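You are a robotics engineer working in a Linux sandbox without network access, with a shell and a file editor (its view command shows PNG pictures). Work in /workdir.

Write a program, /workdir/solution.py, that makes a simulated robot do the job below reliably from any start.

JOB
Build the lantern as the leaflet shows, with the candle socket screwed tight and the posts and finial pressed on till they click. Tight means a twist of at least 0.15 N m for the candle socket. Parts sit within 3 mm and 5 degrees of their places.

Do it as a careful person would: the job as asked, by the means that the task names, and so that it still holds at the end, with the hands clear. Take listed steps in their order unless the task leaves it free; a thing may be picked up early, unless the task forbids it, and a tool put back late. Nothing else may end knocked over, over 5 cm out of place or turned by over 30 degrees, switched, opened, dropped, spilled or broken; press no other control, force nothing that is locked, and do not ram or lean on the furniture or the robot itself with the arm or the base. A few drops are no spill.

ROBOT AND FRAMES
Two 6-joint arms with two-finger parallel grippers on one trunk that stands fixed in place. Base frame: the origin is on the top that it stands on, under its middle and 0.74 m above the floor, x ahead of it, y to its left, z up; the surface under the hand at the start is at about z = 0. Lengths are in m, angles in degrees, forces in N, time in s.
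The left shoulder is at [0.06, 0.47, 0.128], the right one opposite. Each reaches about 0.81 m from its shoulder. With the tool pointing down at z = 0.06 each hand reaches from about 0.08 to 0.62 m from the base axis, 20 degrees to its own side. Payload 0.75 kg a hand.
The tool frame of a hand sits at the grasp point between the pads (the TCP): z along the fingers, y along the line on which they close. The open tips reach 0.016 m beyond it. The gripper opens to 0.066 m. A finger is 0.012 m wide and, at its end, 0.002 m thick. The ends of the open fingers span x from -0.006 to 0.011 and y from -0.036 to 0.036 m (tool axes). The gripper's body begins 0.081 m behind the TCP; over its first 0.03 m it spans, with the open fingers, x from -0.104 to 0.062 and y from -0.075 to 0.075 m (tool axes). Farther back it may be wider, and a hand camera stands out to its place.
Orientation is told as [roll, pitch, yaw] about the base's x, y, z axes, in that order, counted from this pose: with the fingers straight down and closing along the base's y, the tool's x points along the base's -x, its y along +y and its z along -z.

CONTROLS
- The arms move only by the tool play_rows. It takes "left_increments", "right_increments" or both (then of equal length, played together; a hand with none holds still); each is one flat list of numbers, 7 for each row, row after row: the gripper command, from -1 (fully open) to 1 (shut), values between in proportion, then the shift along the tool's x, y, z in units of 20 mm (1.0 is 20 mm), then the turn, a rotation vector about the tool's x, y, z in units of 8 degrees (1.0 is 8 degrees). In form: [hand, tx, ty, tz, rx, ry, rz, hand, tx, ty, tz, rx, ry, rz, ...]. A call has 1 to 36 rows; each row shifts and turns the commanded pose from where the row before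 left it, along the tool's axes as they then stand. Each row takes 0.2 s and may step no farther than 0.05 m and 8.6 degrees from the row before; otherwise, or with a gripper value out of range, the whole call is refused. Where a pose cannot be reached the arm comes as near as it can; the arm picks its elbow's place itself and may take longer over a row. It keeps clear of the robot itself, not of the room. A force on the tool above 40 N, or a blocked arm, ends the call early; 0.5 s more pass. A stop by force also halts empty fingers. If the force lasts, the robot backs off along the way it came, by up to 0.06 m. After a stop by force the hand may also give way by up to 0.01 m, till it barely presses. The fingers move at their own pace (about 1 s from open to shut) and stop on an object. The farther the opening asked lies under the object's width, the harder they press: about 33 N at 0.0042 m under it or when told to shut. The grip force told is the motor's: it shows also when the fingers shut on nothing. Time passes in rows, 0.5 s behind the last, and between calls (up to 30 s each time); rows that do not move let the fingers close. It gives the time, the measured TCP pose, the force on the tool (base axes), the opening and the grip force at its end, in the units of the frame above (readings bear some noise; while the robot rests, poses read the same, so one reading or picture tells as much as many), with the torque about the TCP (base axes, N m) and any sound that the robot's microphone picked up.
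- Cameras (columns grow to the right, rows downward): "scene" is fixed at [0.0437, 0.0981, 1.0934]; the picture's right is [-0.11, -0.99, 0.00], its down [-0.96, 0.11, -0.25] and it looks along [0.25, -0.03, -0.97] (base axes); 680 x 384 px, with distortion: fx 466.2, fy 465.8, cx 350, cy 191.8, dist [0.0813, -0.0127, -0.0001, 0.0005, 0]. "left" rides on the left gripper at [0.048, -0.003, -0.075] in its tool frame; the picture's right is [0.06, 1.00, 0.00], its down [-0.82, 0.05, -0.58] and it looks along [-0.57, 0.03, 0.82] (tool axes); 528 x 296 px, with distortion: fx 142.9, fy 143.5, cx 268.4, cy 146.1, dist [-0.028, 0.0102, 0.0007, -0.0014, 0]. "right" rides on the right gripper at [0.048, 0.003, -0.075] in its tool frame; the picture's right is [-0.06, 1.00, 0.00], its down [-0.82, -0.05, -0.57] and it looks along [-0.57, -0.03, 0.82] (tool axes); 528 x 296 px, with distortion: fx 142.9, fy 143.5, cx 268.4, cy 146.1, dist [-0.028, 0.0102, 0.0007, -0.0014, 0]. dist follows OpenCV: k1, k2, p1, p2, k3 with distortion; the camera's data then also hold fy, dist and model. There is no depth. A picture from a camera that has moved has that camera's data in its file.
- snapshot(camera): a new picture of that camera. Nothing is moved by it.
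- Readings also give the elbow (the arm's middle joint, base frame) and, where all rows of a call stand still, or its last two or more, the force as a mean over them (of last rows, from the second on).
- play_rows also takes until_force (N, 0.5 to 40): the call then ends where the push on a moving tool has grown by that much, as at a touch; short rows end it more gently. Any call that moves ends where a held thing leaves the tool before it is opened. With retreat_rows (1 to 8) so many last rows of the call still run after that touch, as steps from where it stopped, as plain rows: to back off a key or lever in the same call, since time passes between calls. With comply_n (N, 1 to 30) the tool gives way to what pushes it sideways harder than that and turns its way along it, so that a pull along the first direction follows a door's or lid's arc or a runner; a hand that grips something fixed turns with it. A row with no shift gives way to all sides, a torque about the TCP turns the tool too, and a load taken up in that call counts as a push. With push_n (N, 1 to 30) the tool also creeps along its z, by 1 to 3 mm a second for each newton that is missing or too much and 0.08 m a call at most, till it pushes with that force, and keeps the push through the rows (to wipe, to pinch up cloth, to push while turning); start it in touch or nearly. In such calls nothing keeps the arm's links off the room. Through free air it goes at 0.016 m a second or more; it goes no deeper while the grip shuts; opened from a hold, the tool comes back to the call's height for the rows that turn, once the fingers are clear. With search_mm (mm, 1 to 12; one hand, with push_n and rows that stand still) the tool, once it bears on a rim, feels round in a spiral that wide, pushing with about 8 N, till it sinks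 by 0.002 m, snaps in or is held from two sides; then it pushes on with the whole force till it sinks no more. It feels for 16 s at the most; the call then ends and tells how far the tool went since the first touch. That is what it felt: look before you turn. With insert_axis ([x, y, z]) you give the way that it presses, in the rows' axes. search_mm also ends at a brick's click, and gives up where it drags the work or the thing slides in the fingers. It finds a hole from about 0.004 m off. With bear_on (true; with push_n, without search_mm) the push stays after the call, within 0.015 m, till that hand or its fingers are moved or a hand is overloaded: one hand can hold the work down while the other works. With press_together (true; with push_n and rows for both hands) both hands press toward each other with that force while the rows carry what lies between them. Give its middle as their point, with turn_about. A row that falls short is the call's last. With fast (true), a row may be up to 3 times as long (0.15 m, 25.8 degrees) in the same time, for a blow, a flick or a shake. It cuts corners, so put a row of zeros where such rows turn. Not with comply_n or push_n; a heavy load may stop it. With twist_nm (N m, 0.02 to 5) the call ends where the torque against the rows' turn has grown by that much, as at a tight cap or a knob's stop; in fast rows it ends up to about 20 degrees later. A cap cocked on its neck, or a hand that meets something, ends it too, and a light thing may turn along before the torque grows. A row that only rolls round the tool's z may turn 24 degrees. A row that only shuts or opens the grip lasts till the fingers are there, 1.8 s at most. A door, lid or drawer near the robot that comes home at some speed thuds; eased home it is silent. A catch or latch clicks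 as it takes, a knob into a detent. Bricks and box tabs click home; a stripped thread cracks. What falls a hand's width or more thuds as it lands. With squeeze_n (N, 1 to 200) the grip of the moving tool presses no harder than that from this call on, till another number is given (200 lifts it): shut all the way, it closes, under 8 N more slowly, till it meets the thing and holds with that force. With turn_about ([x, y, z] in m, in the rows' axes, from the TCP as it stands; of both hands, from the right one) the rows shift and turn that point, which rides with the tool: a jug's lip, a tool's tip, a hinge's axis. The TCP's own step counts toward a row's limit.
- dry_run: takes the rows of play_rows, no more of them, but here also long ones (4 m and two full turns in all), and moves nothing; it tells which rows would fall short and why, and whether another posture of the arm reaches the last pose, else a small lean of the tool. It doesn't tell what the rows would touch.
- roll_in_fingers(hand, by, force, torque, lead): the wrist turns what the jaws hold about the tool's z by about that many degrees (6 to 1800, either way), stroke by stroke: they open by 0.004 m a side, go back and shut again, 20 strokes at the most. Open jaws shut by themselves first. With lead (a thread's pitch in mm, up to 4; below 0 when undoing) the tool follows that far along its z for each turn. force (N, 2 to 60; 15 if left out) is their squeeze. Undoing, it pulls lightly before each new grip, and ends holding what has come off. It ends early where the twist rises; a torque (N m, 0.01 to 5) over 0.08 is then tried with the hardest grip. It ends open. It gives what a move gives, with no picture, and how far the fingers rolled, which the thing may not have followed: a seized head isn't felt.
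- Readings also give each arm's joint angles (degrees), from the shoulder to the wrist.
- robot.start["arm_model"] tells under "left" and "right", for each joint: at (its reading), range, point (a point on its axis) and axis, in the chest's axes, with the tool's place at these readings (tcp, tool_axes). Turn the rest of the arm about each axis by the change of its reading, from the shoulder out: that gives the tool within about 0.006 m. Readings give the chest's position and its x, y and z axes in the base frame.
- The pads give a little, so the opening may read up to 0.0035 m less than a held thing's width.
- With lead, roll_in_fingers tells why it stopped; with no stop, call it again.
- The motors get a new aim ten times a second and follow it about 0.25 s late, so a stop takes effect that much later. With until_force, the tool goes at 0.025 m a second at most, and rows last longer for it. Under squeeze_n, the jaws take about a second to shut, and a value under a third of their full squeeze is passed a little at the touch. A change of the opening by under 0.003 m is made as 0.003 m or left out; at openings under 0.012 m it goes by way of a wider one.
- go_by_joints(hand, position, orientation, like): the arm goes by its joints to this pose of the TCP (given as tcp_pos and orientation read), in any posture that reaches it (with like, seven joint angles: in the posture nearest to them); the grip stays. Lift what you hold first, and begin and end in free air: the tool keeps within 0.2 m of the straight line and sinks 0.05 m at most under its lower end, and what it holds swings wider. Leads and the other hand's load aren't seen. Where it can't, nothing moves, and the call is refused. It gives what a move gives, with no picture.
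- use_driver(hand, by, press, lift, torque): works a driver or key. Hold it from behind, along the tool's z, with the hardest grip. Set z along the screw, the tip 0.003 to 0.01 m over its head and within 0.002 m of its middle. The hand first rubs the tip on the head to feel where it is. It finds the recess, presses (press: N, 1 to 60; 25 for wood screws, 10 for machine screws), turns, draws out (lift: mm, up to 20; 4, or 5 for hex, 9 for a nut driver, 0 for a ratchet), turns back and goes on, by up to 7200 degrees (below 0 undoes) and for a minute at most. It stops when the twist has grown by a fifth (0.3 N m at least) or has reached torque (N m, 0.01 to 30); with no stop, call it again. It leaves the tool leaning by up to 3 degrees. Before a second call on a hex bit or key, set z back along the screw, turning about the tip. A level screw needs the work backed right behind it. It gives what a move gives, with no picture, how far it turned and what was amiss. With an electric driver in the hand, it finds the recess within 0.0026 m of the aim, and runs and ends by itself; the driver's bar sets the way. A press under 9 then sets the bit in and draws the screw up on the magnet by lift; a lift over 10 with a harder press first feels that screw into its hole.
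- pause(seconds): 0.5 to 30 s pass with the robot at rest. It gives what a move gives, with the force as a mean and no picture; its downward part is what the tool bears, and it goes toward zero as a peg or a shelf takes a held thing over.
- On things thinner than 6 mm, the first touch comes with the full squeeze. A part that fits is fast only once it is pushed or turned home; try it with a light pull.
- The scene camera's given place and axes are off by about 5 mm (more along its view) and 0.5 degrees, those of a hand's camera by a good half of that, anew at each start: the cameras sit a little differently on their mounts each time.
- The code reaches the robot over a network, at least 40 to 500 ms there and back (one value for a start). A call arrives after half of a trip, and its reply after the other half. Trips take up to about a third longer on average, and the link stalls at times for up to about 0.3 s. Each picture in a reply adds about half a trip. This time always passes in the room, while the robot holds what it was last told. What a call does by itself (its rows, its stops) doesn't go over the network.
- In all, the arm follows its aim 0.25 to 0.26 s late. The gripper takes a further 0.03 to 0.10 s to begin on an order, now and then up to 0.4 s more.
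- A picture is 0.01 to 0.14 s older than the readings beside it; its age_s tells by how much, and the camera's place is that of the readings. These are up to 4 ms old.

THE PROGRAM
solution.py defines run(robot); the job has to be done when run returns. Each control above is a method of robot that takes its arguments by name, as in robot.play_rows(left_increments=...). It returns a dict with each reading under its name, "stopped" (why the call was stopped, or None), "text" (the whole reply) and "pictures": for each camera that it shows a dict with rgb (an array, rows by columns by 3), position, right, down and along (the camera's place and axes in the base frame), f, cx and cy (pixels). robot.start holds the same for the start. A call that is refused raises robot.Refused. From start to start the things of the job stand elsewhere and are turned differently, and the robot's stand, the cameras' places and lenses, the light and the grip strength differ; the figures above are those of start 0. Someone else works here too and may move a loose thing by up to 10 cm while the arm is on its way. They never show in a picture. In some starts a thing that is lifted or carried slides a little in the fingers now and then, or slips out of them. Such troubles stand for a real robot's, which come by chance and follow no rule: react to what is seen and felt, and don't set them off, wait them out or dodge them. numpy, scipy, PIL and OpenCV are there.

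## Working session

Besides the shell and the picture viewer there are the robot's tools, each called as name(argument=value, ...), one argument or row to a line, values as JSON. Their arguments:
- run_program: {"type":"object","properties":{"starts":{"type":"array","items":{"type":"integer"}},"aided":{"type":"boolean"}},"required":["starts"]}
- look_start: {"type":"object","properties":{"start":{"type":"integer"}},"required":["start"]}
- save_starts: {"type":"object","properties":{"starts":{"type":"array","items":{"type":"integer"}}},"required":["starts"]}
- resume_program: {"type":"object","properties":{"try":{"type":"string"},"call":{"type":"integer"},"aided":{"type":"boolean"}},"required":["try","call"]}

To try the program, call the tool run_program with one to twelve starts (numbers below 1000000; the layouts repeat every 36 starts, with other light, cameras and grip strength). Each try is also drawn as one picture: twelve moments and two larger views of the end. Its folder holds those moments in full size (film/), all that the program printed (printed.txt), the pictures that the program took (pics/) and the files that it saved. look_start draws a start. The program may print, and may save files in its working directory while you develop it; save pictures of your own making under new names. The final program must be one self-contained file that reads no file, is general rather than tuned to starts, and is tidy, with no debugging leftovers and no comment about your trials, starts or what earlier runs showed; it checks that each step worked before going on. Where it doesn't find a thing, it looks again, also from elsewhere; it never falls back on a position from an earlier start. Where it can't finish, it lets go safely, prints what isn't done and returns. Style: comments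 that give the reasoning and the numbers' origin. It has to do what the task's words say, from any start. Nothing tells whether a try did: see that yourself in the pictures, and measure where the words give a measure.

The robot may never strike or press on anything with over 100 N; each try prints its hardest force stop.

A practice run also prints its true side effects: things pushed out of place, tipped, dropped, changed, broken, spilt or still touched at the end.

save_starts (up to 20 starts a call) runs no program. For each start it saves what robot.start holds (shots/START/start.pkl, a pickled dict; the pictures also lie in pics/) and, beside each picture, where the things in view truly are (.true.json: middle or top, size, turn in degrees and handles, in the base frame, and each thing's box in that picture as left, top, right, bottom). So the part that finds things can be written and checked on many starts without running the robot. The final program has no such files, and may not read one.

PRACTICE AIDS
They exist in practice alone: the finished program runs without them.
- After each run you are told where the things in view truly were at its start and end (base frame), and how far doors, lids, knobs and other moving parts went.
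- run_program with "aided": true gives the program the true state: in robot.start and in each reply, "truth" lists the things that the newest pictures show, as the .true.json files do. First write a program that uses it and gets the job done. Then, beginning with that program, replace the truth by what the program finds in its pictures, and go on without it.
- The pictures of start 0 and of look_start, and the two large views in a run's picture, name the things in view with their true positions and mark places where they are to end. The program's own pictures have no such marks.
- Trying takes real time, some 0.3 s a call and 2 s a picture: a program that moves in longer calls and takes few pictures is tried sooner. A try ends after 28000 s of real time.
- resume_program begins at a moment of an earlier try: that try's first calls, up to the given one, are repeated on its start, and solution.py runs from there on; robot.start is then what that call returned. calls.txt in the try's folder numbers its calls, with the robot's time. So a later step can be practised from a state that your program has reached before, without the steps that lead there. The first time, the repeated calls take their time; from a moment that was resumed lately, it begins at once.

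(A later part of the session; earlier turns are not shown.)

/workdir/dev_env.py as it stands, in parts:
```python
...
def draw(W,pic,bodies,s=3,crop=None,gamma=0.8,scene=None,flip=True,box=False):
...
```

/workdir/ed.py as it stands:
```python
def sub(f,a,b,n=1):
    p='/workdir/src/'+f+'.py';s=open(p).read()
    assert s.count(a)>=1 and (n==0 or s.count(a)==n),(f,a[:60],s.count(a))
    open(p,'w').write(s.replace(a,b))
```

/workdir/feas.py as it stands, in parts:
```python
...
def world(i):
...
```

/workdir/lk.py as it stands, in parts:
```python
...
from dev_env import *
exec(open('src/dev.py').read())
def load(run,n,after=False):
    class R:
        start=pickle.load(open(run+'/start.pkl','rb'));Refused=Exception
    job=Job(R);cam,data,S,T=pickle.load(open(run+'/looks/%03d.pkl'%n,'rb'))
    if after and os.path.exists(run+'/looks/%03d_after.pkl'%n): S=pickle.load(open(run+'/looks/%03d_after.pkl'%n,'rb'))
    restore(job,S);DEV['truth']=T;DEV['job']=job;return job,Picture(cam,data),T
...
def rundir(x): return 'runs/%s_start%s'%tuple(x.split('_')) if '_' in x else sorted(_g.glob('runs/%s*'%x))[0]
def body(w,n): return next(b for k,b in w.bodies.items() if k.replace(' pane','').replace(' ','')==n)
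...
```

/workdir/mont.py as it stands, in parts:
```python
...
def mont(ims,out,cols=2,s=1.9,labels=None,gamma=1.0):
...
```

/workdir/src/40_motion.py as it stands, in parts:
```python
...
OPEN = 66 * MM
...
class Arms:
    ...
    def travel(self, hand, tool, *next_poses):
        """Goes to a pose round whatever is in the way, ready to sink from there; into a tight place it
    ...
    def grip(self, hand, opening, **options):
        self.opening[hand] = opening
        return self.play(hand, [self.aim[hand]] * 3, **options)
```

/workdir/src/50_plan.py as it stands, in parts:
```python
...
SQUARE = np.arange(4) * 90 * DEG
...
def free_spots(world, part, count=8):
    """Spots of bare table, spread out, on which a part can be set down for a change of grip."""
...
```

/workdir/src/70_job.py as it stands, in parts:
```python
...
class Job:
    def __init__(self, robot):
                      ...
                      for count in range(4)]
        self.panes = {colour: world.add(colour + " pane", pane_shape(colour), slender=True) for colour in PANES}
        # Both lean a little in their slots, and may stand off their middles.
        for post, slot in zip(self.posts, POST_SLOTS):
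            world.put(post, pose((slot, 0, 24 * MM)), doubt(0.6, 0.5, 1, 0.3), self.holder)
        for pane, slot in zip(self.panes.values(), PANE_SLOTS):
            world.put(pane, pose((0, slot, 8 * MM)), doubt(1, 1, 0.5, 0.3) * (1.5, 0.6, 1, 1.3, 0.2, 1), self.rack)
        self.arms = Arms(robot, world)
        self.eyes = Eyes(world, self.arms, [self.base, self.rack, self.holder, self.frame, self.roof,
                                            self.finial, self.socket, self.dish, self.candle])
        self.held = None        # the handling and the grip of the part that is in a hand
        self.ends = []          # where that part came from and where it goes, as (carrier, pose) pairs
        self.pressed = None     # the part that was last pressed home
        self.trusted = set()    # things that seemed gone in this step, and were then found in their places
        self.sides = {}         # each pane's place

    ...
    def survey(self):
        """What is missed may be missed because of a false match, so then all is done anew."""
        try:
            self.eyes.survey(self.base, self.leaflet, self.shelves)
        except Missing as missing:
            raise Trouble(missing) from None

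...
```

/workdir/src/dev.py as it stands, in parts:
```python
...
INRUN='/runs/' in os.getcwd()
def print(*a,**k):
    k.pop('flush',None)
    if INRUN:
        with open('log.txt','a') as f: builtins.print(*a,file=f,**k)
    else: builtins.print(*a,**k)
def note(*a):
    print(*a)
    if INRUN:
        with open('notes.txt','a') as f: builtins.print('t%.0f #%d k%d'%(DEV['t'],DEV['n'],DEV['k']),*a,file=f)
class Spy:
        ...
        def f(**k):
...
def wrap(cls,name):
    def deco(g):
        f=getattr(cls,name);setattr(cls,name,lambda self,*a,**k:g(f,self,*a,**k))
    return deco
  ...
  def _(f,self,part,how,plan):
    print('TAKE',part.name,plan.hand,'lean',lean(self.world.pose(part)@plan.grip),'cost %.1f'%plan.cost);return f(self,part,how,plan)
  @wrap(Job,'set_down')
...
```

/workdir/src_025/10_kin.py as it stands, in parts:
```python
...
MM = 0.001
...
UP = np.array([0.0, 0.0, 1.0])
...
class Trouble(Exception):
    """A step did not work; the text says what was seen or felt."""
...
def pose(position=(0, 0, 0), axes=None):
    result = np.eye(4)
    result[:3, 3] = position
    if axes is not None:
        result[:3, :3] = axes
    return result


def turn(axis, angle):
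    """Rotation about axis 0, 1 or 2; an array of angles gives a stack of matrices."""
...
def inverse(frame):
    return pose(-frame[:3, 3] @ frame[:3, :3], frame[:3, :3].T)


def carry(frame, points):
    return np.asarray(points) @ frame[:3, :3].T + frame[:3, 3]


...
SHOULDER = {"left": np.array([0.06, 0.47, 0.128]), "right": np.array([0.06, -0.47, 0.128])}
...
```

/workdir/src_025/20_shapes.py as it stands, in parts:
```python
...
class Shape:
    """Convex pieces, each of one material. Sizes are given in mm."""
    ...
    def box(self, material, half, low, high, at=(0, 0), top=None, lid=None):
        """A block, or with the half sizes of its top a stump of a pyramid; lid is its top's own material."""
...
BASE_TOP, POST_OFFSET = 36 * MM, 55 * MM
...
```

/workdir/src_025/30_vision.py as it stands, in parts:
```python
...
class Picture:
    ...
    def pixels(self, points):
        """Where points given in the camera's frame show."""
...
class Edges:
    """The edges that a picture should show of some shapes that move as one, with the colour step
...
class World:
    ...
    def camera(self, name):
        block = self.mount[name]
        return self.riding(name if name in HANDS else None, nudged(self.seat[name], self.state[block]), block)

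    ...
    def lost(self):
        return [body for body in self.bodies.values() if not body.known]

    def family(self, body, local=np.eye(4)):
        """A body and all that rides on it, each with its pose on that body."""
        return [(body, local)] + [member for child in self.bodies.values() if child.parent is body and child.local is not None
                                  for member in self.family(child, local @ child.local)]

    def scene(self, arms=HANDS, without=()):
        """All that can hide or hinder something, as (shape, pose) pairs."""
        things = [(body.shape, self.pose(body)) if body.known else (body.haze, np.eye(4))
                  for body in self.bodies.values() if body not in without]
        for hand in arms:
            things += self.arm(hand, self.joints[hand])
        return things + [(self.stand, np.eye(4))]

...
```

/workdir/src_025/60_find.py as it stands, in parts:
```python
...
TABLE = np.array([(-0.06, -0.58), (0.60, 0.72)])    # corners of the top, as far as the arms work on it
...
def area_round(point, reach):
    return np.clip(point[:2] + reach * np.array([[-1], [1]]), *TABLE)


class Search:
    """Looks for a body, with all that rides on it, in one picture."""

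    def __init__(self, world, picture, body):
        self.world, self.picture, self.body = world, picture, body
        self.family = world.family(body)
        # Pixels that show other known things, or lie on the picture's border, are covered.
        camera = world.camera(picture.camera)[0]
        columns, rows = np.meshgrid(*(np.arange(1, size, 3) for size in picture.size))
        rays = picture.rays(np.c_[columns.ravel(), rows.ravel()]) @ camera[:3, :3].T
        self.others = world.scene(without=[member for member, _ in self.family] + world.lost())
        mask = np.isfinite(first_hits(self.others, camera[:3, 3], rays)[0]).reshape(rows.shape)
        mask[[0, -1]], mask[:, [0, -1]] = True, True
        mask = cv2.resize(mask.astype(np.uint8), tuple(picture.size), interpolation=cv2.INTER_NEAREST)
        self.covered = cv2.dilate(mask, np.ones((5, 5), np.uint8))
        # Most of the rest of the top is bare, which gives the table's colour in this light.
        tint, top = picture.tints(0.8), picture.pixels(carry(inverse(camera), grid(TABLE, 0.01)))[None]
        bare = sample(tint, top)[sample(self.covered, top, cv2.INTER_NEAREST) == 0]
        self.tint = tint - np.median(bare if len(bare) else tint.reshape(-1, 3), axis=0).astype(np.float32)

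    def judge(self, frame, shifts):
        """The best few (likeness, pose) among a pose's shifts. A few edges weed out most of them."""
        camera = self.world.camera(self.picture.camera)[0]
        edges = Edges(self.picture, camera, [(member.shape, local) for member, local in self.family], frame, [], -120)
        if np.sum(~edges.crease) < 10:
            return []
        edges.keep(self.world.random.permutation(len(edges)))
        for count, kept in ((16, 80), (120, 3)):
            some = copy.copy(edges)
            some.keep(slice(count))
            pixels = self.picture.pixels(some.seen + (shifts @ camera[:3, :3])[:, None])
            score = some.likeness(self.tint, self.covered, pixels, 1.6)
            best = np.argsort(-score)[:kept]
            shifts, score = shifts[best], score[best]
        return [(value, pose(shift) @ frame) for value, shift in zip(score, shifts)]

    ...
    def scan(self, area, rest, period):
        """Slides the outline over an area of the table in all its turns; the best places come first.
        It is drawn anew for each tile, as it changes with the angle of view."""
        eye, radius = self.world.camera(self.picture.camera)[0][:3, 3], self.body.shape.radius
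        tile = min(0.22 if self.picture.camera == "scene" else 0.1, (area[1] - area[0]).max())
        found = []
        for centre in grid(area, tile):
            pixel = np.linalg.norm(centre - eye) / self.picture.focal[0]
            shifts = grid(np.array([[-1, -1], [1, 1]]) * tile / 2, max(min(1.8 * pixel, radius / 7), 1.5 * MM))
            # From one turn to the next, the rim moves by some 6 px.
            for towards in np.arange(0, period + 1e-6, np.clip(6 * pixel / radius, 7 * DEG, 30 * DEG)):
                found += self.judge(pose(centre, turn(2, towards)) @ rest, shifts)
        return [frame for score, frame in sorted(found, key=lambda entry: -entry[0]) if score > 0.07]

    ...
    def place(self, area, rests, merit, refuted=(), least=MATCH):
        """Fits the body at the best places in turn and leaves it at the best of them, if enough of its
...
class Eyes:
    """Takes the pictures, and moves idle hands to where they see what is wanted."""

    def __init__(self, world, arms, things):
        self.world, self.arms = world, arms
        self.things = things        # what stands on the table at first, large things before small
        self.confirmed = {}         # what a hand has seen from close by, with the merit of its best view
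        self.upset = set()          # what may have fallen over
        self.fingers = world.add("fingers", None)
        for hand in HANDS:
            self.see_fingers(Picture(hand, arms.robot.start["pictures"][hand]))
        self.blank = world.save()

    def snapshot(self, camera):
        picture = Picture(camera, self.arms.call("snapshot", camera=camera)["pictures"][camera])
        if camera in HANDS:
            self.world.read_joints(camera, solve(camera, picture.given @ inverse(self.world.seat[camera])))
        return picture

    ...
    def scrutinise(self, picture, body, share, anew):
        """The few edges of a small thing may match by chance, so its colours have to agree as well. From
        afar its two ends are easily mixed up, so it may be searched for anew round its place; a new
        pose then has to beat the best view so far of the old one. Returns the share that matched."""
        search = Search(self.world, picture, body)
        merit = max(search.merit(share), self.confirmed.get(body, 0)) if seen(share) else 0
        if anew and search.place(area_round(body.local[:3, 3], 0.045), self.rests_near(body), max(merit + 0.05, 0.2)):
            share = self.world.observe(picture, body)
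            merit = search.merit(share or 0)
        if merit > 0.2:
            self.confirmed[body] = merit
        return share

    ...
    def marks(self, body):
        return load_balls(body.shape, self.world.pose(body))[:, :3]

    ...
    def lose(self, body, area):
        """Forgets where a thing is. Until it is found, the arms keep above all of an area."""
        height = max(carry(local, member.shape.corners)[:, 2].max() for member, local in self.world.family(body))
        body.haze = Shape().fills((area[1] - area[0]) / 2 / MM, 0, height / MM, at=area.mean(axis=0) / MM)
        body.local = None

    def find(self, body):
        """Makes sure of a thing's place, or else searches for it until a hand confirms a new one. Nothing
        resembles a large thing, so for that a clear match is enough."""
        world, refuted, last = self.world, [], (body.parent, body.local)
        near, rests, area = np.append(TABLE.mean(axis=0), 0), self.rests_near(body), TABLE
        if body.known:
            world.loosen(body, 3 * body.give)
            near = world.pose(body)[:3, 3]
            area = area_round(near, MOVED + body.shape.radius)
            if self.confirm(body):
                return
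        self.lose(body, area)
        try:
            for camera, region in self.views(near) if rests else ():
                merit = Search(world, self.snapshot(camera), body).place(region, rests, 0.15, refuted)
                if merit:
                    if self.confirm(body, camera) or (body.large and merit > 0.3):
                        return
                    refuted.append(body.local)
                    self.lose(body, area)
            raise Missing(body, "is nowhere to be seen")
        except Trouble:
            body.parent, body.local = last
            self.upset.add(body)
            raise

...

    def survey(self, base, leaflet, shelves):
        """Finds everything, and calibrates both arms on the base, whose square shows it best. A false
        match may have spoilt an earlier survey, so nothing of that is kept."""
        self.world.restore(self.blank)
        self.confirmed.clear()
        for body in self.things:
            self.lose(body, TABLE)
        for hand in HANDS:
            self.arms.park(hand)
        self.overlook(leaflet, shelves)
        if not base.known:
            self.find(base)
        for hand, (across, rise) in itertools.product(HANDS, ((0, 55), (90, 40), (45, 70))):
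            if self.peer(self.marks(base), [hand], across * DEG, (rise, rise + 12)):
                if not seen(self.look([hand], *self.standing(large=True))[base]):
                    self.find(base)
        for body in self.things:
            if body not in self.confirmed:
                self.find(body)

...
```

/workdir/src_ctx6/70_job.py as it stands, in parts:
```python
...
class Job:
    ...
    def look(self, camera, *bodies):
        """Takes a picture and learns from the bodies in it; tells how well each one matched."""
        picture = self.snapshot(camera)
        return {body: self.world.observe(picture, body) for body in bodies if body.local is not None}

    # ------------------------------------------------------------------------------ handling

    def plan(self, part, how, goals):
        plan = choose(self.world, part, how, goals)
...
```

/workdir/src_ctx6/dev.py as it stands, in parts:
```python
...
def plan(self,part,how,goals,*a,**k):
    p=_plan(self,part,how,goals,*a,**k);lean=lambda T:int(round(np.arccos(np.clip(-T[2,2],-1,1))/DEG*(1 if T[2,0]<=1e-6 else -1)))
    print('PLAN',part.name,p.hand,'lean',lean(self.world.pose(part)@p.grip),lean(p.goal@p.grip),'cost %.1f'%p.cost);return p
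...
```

```bash
cd /workdir; export OMP_NUM_THREADS=1 OPENBLAS_NUM_THREADS=1; cat > e1.py <<'E'
from ed import sub
sub('60_find','''    """Looks for a body, with all that rides on it, in one picture."""

    def __init__(self, world, picture, body):
        self.world, self.picture, self.body = world, picture, body
        self.family = world.family(body)
''','''    """Looks for a body, with all that rides on it, in one picture: on the table, or if the base is
    given, on that."""

    def __init__(self, world, picture, body, base=None):
        self.world, self.picture, self.body = world, picture, body
        self.family = world.family(body)
        self.level = BASE_TOP if base else 0
        self.ground = [(Shape().box("mahogany", 900, -1, 0), pose(BASE_TOP * UP))] if base else []
''')
sub('60_find','''world.scene(without=[member for member, _ in self.family] + world.lost())''','''world.scene(without=[base] + [member for member, _ in self.family] + world.lost())''')
sub('60_find','''        edges = Edges(self.picture, camera, [(member.shape, local) for member, local in self.family], frame, [], -120)
''','''        parts = [(member.shape, local) for member, local in self.family]
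        edges = Edges(self.picture, camera, parts, frame, self.ground, margin=-120)
''')
sub('60_find','''self.judge(pose(centre, turn(2, towards)) @ rest, shifts)''','''self.judge(pose(centre + self.level * UP, turn(2, towards)) @ rest, shifts)''')
sub('60_find','''    def __init__(self, world, arms, things):
        self.world, self.arms = world, arms
''','''    def __init__(self, world, arms, base, things):
        self.world, self.arms, self.base = world, arms, base
''')
sub('60_find','''        search = Search(self.world, picture, body)
        merit = max(''','''        search = Search(self.world, picture, body, self.base if self.marks(body)[:, 2].min() > BASE_TOP / 2 else None)
        merit = max(''')
sub('60_find','''                merit = Search(world, self.snapshot(camera), body).place(region, rests, 0.15, refuted)
''','''                picture = self.snapshot(camera)
                merit = Search(world, picture, body).place(region, rests, 0.15, refuted)
                if body in self.upset and not body.large:
                    top = area_round(world.pose(self.base)[:3, 3], 0.085)
                    merit = Search(world, picture, body, self.base).place(top, rests, max(merit, 0.15), refuted) or merit
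''')
sub('60_find','''    def survey(self, base, leaflet, shelves):''','''    def survey(self, leaflet, shelves):''')
sub('60_find','''        self.confirmed.clear()
''','''        self.confirmed.clear()
        base = self.base
''')
sub('70_job','''self.eyes.survey(self.base, self.leaflet, self.shelves)''','''self.eyes.survey(self.leaflet, self.shelves)''')
sub('70_job','''        self.eyes = Eyes(world, self.arms, [self.base, self.rack, self.holder, self.frame, self.roof,
                                            self.finial, self.socket, self.dish, self.candle])''','''        self.eyes = Eyes(world, self.arms, self.base, [self.base, self.rack, self.holder, self.frame, self.roof,
                                                       self.finial, self.socket, self.dish, self.candle])''')
s=open('src/dev.py').read()
s=s.replace("""'cost %.1f'%plan.cost);return f(self,part,how,plan)""","""'cost %.1f'%plan.cost);f(self,part,how,plan)
    me=int(os.getcwd().split('start')[-1].split('_')[0]);todo=INJ.get(me,{});where=todo.pop(part.name.split()[0],None)
    if where:
        w,a,h=self.world,self.arms,plan.hand;P=w.pose(part);low=self.eyes.marks(part)[:,2].min();note('INJECT',part.name,where)
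        if where!='rise':
            spot=carry(w.pose(self.base),(.05,.012,.036+.03)) if where=='base' else min(free_spots(w,part),key=lambda s:np.linalg.norm(s-P[:3,3]))+.055*UP
            if where=='base': spot=min((carry(w.pose(self.base)@pose(axes=turn(2,q)),(.05,.012,.036+.03)) for q in SQUARE),key=lambda s:np.linalg.norm(s-SHOULDER[h]))
            c=self.eyes.marks(part).mean(0);a.travel(h,pose(spot-(c[0],c[1],low))@w.pose(h))
        a.grip(h,min(how.width+8*MM,OPEN));a.grip(h,0)
        raise Trouble('a move was cut short: the held thing left the tool (injected)')""")
s=s.replace("if INRUN:\n  @wrap(Eyes,'snapshot')","""INJ={1001:dict(socket='base',candle='rise',frame='rise',finial='table'),1002:dict(dish='table',socket='table',roof='rise',finial='rise'),
 1003:dict(candle='base',post='rise',frame='table'),1004:dict(dish='rise',socket='base',green='rise',roof='table')}
if INRUN:
  @wrap(Eyes,'snapshot')""")
open('src/dev.py','w').write(s)
E
python3 e1.py && python3 build.py dev && timeout 500 python3 mock.py 30 2>&1 | cut -c1-400; python3 - <<'E'
print([n%36 for n in (1001,1002,1003,1004)])
E
cat > t2.py <<'E'
from lk import *
job,pic,T=load(rundir('025_29'),12);w=job.world;print(pic.camera)
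for n in(12,14,20):
  job,pic,T=load(rundir('025_29'),n);w=job.world;t=time.time()
  job.eyes.lose(job.socket,TABLE)
  print(pic.camera,Search(w,pic,job.socket,job.base).place(area_round(w.pose(job.base)[:3,3],.085),job.socket.rests,.15),time.time()-t)
E
python3 t2.py
```

```text
2545 lines
30 dis:l0(1)0 soc:l27(3)-63 swl225 can:l0(0)0 pos:l10(0)10 pos:l10(0)10 pos:l0(0)0 pos:l0(0)0 gre:l30(1)30 blu:r40(2)40 red:l40(1)40 yel:l40(3)40 fra:r25(1)25 roo:r40(2)40 fin:l-40(1)42 | 808s 224 calls cpu 18
[29, 30, 31, 32]
left
left 0.4559341334657871 2.7847039699554443
scene 0.6375654409175691 0.945331335067749
left 0 0.2889988422393799
```

```bash
cd /workdir; export OMP_NUM_THREADS=1 OPENBLAS_NUM_THREADS=1; cat > t2.py <<'E'
from lk import *
ims=[]
for n in(12,14):
  job,pic,T=load(rundir('025_29'),n);w=job.world;t=time.time()
  job.eyes.lose(job.socket,TABLE)
  print(pic.camera,Search(w,pic,job.socket,job.base).place(area_round(w.pose(job.base)[:3,3],.085),job.socket.rests,.15),(inverse(w.pose(job.base))@job.socket.local)[:3,2:]*(1,1e3))
  s=4;im=draw(w,pic,[job.socket],s=s,box=False,flip=False);c=pic.pixels(carry(inverse(w.camera(pic.camera)[0]),w.pose(job.base)[:3,3]))
  x0,y0=np.clip(c-75,0,pic.size-150).astype(int);ims.append(im[y0*s:(y0+150)*s,x0*s:(x0+150)*s])
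mont(ims,'v/a.png',cols=2,s=1)
E
python3 t2.py
```

```text
left 0.4559341334657871 [[ 0.4 60.6]
 [-0.9 90.3]
 [-0.  50.4]]
scene 0.6375654409175691 [[  1.  -39.1]
 [ -0.   68.8]
 [  0.3  44.7]]
```

```bash
cd /workdir; ls; wc -l src/*.py
```

```text
__pycache__
build.py
cal1.pkl
cal1.py
cal2.py
cal3.py
cal4.py
cs.py
dev_env.py
diag.py
e1.py
e2.py
e3.py
e4.py
ed.py
ends.py
f1.txt
f2.txt
fd.py
feas.py
fitdims.py
geo0.py
hs.py
jt.py
jtest.py
lg.py
lib0.py
lk.py
mock.py
mont.py
nt.sh
own.py
pal.py
pb.py
pb2.py
pb3.py
pics
pz.py
reach.py
rect.py
rg.py
rp.py
runs
rv.py
sc.py
sd.py
seg.py
shots
solution.py
src
src_021
src_022
src_023
src_024
src_025
src_ctx6
start0
t1.py
t10.py
t11.py
t12.py
t13.py
t14.py
t15.py
t16.py
t17.py
t18.py
t19.py
t2.py
t20.py
t21.py
t22.py
t23.py
t24.py
t25.py
t3.py
t4.py
t5.py
t6.py
t7.py
t8.py
t9.py
tf.py
tf2.py
tf3.py
tf4.py
tr.py
up.py
v
vis0.py
vv.pkl
zb.py
   197 src/10_kin.py
   307 src/20_shapes.py
   531 src/30_vision.py
   336 src/40_motion.py
   193 src/50_plan.py
   308 src/60_find.py
   499 src/70_job.py
   166 src/dev.py
   109 src/exp.py
    19 src/hyst.py
    26 src/probe.py
    18 src/wide.py
  2709 total
```

```bash
cd /workdir; cat src/60_find.py
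```

```text
# ---------------------------------------------------------------------------------- finding things

TABLE = np.array([(-0.06, -0.58), (0.60, 0.72)])    # corners of the top, as far as the arms work on it
BACK = np.array([(0.38, -0.12), (0.60, 0.28)])      # the part of it, along the wall, where the leaflet can stand
FURNITURE = 4       # mm by which the shapes of the leaflet and the shelves may be wrong
MOVED = 0.12        # how far from its place a thing is looked for first: it may be moved by 10 cm


def area_round(point, reach):
    return np.clip(point[:2] + reach * np.array([[-1], [1]]), *TABLE)


class Search:
    """Looks for a body, with all that rides on it, in one picture: on the table, or if the base is
    given, on that."""

    def __init__(self, world, picture, body, base=None):
        self.world, self.picture, self.body = world, picture, body
        self.family = world.family(body)
        self.level = BASE_TOP if base else 0
        self.ground = [(Shape().box("mahogany", 900, -1, 0), pose(BASE_TOP * UP))] if base else []
        # Pixels that show other known things, or lie on the picture's border, are covered.
        camera = world.camera(picture.camera)[0]
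        columns, rows = np.meshgrid(*(np.arange(1, size, 3) for size in picture.size))
        rays = picture.rays(np.c_[columns.ravel(), rows.ravel()]) @ camera[:3, :3].T
        self.others = world.scene(without=[base] + [member for member, _ in self.family] + world.lost())
        mask = np.isfinite(first_hits(self.others, camera[:3, 3], rays)[0]).reshape(rows.shape)
        mask[[0, -1]], mask[:, [0, -1]] = True, True
        mask = cv2.resize(mask.astype(np.uint8), tuple(picture.size), interpolation=cv2.INTER_NEAREST)
        self.covered = cv2.dilate(mask, np.ones((5, 5), np.uint8))
        # Most of the rest of the top is bare, which gives the table's colour in this light.
        tint, top = picture.tints(0.8), picture.pixels(carry(inverse(camera), grid(TABLE, 0.01)))[None]
        bare = sample(tint, top)[sample(self.covered, top, cv2.INTER_NEAREST) == 0]
        self.tint = tint - np.median(bare if len(bare) else tint.reshape(-1, 3), axis=0).astype(np.float32)

    def judge(self, frame, shifts):
        """The best few (likeness, pose) among a pose's shifts. A few edges weed out most of them."""
        camera = self.world.camera(self.picture.camera)[0]
        parts = [(member.shape, local) for member, local in self.family]
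        edges = Edges(self.picture, camera, parts, frame, self.ground, margin=-120)
        if np.sum(~edges.crease) < 10:
            return []
        edges.keep(self.world.random.permutation(len(edges)))
        for count, kept in ((16, 80), (120, 3)):
            some = copy.copy(edges)
            some.keep(slice(count))
            pixels = self.picture.pixels(some.seen + (shifts @ camera[:3, :3])[:, None])
            score = some.likeness(self.tint, self.covered, pixels, 1.6)
            best = np.argsort(-score)[:kept]
            shifts, score = shifts[best], score[best]
        return [(value, pose(shift) @ frame) for value, shift in zip(score, shifts)]

    def merit(self, share):
        """How well the body matches where it is, from 0 to 1, given the share of its edges that fit."""
        return share * sum(score for score, _ in self.judge(self.body.local, np.zeros((1, 3))))

    def scan(self, area, rest, period):
        """Slides the outline over an area of the table in all its turns; the best places come first.
        It is drawn anew for each tile, as it changes with the angle of view."""
        eye, radius = self.world.camera(self.picture.camera)[0][:3, 3], self.body.shape.radius
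        tile = min(0.22 if self.picture.camera == "scene" else 0.1, (area[1] - area[0]).max())
        found = []
        for centre in grid(area, tile):
            pixel = np.linalg.norm(centre - eye) / self.picture.focal[0]
            shifts = grid(np.array([[-1, -1], [1, 1]]) * tile / 2, max(min(1.8 * pixel, radius / 7), 1.5 * MM))
            # From one turn to the next, the rim moves by some 6 px.
            for towards in np.arange(0, period + 1e-6, np.clip(6 * pixel / radius, 7 * DEG, 30 * DEG)):
                found += self.judge(pose(centre + self.level * UP, turn(2, towards)) @ rest, shifts)
        return [frame for score, frame in sorted(found, key=lambda entry: -entry[0]) if score > 0.07]

    def candidates(self, area, rest, period, refuted):
        """The best few places that differ from each other and from refuted ones, and are not taken up."""
        def among(frame, others, distance, angle):
            return any(np.less(miss(frame, other), (distance, angle)).all() for other in others)

        chosen, middle = [], self.body.shape.corners.mean(axis=0, keepdims=True)
        for frame in self.scan(area, rest, period):
            if (len(chosen) < 8 and not among(frame, chosen, 12 * MM, 20 * DEG) and not among(frame, refuted, 25 * MM, 50 * DEG)
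                    and (self.body.large or gaps_to(self.others, carry(frame, middle), 0.01)[0] > -5 * MM)):
                chosen.append(frame)
        return chosen

    def place(self, area, rests, merit, refuted=(), least=MATCH):
        """Fits the body at the best places in turn and leaves it at the best of them, if enough of its
        edges match there and the match has some merit (1 is perfect). Returns that merit, or 0. The first
        way to rest is the likely one; unlike ones have more look-alikes than cases, and count half."""
        world, body = self.world, self.body
        before = best = world.save()
        merit /= 2 if body.large else 1     # more of a large thing is hidden, and little resembles it
        for frames in [self.candidates(area, *rest, refuted) for rest in rests]:
            for frame in frames:
                odds = 1 if abs(frame[2, 2] - rests[0][0][2, 2]) < 0.4 else 0.5
                world.restore(before)
                world.spot(body, frame, doubt(6, 0.05, np.clip(0.4 / body.shape.radius, 4, 15), 0.3), self.picture.camera)
                share = world.observe(self.picture, body, whole=True, least=least) or 0
                value = odds * self.merit(share)
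                if share >= least and value > merit:
                    best, merit = world.save(), value
        world.restore(best)
        return 0 if best is before else merit

    def furnish(self, turns):
        """Finds furniture, which is plain and partly out of view, by its colour: it stands where its face
        covers most pixels of that colour, and fewest lie just outside. Its edges then tell the rest."""
        world, body, (spots, on) = self.world, self.body, self.body.shape.spots
        own, table = (np.exp(-np.square((self.tint - MEANS[kind]) / SPREADS[kind]).sum(axis=2) / 6)
                      for kind in (body.shape.materials[0], 0))
        votes = ((2 * own / (own + table + 0.05) - 1) * (self.covered == 0)).astype(np.float32)
        camera, shifts, found = world.camera("scene")[0], grid(BACK, 0.008), []
        for _, frame in turned(np.eye(4), turns):
            points = carry(inverse(camera) @ frame @ body.rests[0][0], spots)
            score = sample(votes, self.picture.pixels(points + (shifts @ camera[:3, :3])[:, None])) @ np.where(on, 1, -1)
            found.append((score.max() / on.sum(), pose(shifts[score.argmax()]) @ frame @ body.rests[0][0]))
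        score, frame = max(found, key=lambda entry: entry[0])
        if score < 0.05:
            raise Trouble(f"the {body.name} cannot be made out")
        world.spot(body, frame, doubt(5, 0.05, 2, 0.05) if len(turns) > 1 else doubt(12, 0.05, 0.1, 0.05), "scene")
        world.observe(self.picture, body, least=0.3)


class Eyes:
    """Takes the pictures, and moves idle hands to where they see what is wanted."""

    def __init__(self, world, arms, base, things):
        self.world, self.arms, self.base = world, arms, base
        self.things = things        # what stands on the table at first, large things before small
        self.confirmed = {}         # what a hand has seen from close by, with the merit of its best view
        self.upset = set()          # what may have fallen over
        self.fingers = world.add("fingers", None)
        for hand in HANDS:
            self.see_fingers(Picture(hand, arms.robot.start["pictures"][hand]))
        self.blank = world.save()

    def snapshot(self, camera):
        picture = Picture(camera, self.arms.call("snapshot", camera=camera)["pictures"][camera])
        if camera in HANDS:
            self.world.read_joints(camera, solve(camera, picture.given @ inverse(self.world.seat[camera])))
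        return picture

    def see_fingers(self, picture):
        world, hand = self.world, picture.camera
        self.fingers.shape = finger_shape(world.width[hand])
        world.put(self.fingers, np.eye(4), doubt(0.25, 0.15, 0.15), hand)
        world.observe(picture, self.fingers, arms=[OTHER[hand]])
        self.fingers.local = None

    def look(self, hands, *bodies, anew=None):
        """Takes pictures and learns from the bodies in them; tells how well each one matched. Any of
        them may have crept a little since it was last seen. A hand sees its own pane edge-on, to no use."""
        world, pictures, shares = self.world, [self.snapshot(hand) for hand in hands], {}
        for body in dict.fromkeys(bodies):
            if body is None or not body.known or body.fast:
                continue
            world.loosen(body, 0.3 * body.give)
            shares[body] = world.track([each for each in pictures if not (body.flat and body.parent == each.camera)], body)
            if miss(world.pose(body), world.camera(hands[0])[0])[0] > 0.36:
                continue
            if body.parent is None and not body.large:
                shares[body] = self.scrutinise(pictures[0], body, shares[body], body is anew)
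            elif seen(shares[body]):
                self.confirmed.setdefault(body, 0)
        return shares

    def scrutinise(self, picture, body, share, anew):
        """The few edges of a small thing may match by chance, so its colours have to agree as well. From
        afar its two ends are easily mixed up, so it may be searched for anew round its place; a new
        pose then has to beat the best view so far of the old one. Returns the share that matched."""
        search = Search(self.world, picture, body, self.base if self.marks(body)[:, 2].min() > BASE_TOP / 2 else None)
        merit = max(search.merit(share), self.confirmed.get(body, 0)) if seen(share) else 0
        if anew and search.place(area_round(body.local[:3, 3], 0.045), self.rests_near(body), max(merit + 0.05, 0.2)):
            share = self.world.observe(picture, body)
            merit = search.merit(share or 0)
        if merit > 0.2:
            self.confirmed[body] = merit
        return share

    def standing(self, large=False):
        return [body for body in self.things if body.known and body.parent is None and (body.large or not large)]

    def peer(self, marks, hands=HANDS, across=None, rises=(35, 50, 65)):
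        """Takes the free hand that does it best to look at some points; tells which, if either can."""
        world = self.world
        views = [(*lookout(world, hand, marks, across=across, rises=rises), hand) for hand in hands if not world.load(hand)]
        for _, tool, hand in sorted(views, key=lambda view: view[0]):
            if tool is not None:
                with contextlib.suppress(NoWay):
                    self.arms.park(OTHER[hand])
                    self.arms.opening[hand] = OPEN
                    self.arms.visit(hand, tool)
                    return hand
        return None

    def marks(self, body):
        return load_balls(body.shape, self.world.pose(body))[:, :3]

    def confirm(self, body, camera=None):
        """Has a hand check a thing's place from close by, each time across the last hand's view."""
        self.confirmed.pop(body, None)
        for _ in range(2):
            across = heading(self.world.pose(camera)[:3, 1]) + np.pi / 2 if camera in HANDS else None
            camera = self.peer(self.marks(body), across=across)
            if camera:
                self.look([camera], *self.standing(large=True), body.root, body, *self.standing(), anew=body)
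            if body in self.confirmed:
                return True
        return False

    def rests_near(self, body):
        """A large thing with its load looks different from each side; it is taken to have been
        turned by less than 45 degrees. A small one rests as it did, unless it may have fallen over."""
        rests = body.rests
        if body.known and body.parent is None and body.large:
            return [(pose(axes=turn(2, -45 * DEG) @ body.local[:3, :3]), 90 * DEG)]
        if body.known:
            rests = sorted(rests, key=lambda rest: abs(rest[0][2, 2] - self.world.pose(body)[2, 2]))
        return rests if body in self.upset or body.parent else rests[:1]

    def views(self, near):
        """Cameras with the areas to search in their pictures: from above first, then with the hands
        all over the table, beginning near a point and with what is hidden from above."""
        def remote(spot):
            cell = grid(area_round(spot, 0.1), 0.025)
            cell = cell[gaps_to(things, cell + 0.01 * UP, 0.02) > 0.015] + 0.02 * UP
            return np.linalg.norm(spot[:2] - near[:2]) - 0.015 * len(cell) * hidden(things, eye, cell)

        for area in (area_round(near, MOVED), TABLE):
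            for hand in HANDS:
                self.arms.park(hand)
            yield "scene", area
        things, eye = self.world.scene(without=self.world.lost()), self.world.camera("scene")[0][:3, 3]
        for spot in sorted(grid(TABLE, 0.19), key=remote):
            hand = self.peer(grid(area_round(spot, 0.06), 0.06), rises=(50, 65, 80))
            if hand:
                self.look([hand], *self.standing(large=True))
                yield hand, area_round(spot, 0.13)

    def lose(self, body, area):
        """Forgets where a thing is. Until it is found, the arms keep above all of an area."""
        height = max(carry(local, member.shape.corners)[:, 2].max() for member, local in self.world.family(body))
        body.haze = Shape().fills((area[1] - area[0]) / 2 / MM, 0, height / MM, at=area.mean(axis=0) / MM)
        body.local = None

    def find(self, body):
        """Makes sure of a thing's place, or else searches for it until a hand confirms a new one. Nothing
        resembles a large thing, so for that a clear match is enough."""
        world, refuted, last = self.world, [], (body.parent, body.local)
        near, rests, area = np.append(TABLE.mean(axis=0), 0), self.rests_near(body), TABLE
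        if body.known:
            world.loosen(body, 3 * body.give)
            near = world.pose(body)[:3, 3]
            area = area_round(near, MOVED + body.shape.radius)
            if self.confirm(body):
                return
        self.lose(body, area)
        try:
            for camera, region in self.views(near) if rests else ():
                picture = self.snapshot(camera)
                merit = Search(world, picture, body).place(region, rests, 0.15, refuted)
                if body in self.upset and not body.large:
                    top = area_round(world.pose(self.base)[:3, 3], 0.085)
                    merit = Search(world, picture, body, self.base).place(top, rests, max(merit, 0.15), refuted) or merit
                if merit:
                    if self.confirm(body, camera) or (body.large and merit > 0.3):
                        return
                    refuted.append(body.local)
                    self.lose(body, area)
            raise Missing(body, "is nowhere to be seen")
        except Trouble:
            body.parent, body.local = last
            self.upset.add(body)
            raise

    def overlook(self, leaflet, shelves):
        """Searches one picture from above for everything."""
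        world, picture = self.world, self.snapshot("scene")
        Search(world, picture, leaflet).furnish(np.arange(-16, 17, 4) * DEG)
        Search(world, picture, shelves).furnish([0])
        for body in self.things:
            Search(world, picture, body).place(TABLE, body.rests[:1], 0.15)

    def survey(self, leaflet, shelves):
        """Finds everything, and calibrates both arms on the base, whose square shows it best. A false
        match may have spoilt an earlier survey, so nothing of that is kept."""
        self.world.restore(self.blank)
        self.confirmed.clear()
        base = self.base
        for body in self.things:
            self.lose(body, TABLE)
        for hand in HANDS:
            self.arms.park(hand)
        self.overlook(leaflet, shelves)
        if not base.known:
            self.find(base)
        for hand, (across, rise) in itertools.product(HANDS, ((0, 55), (90, 40), (45, 70))):
            if self.peer(self.marks(base), [hand], across * DEG, (rise, rise + 12)):
                if not seen(self.look([hand], *self.standing(large=True))[base]):
                    self.find(base)
        for body in self.things:
            if body not in self.confirmed:
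                self.find(body)

    def check_table(self):
        """Looks from above whether one of the large things has been moved, as the arms might run into it."""
        world, picture = self.world, self.snapshot("scene")
        for body in self.standing(large=True):
            share = world.track([picture], body, whole=True)
            if share is not None and share < MATCH:
                Search(world, picture, body).place(area_round(body.local[:3, 3], MOVED), self.rests_near(body), 0.2, least=0.65)
```

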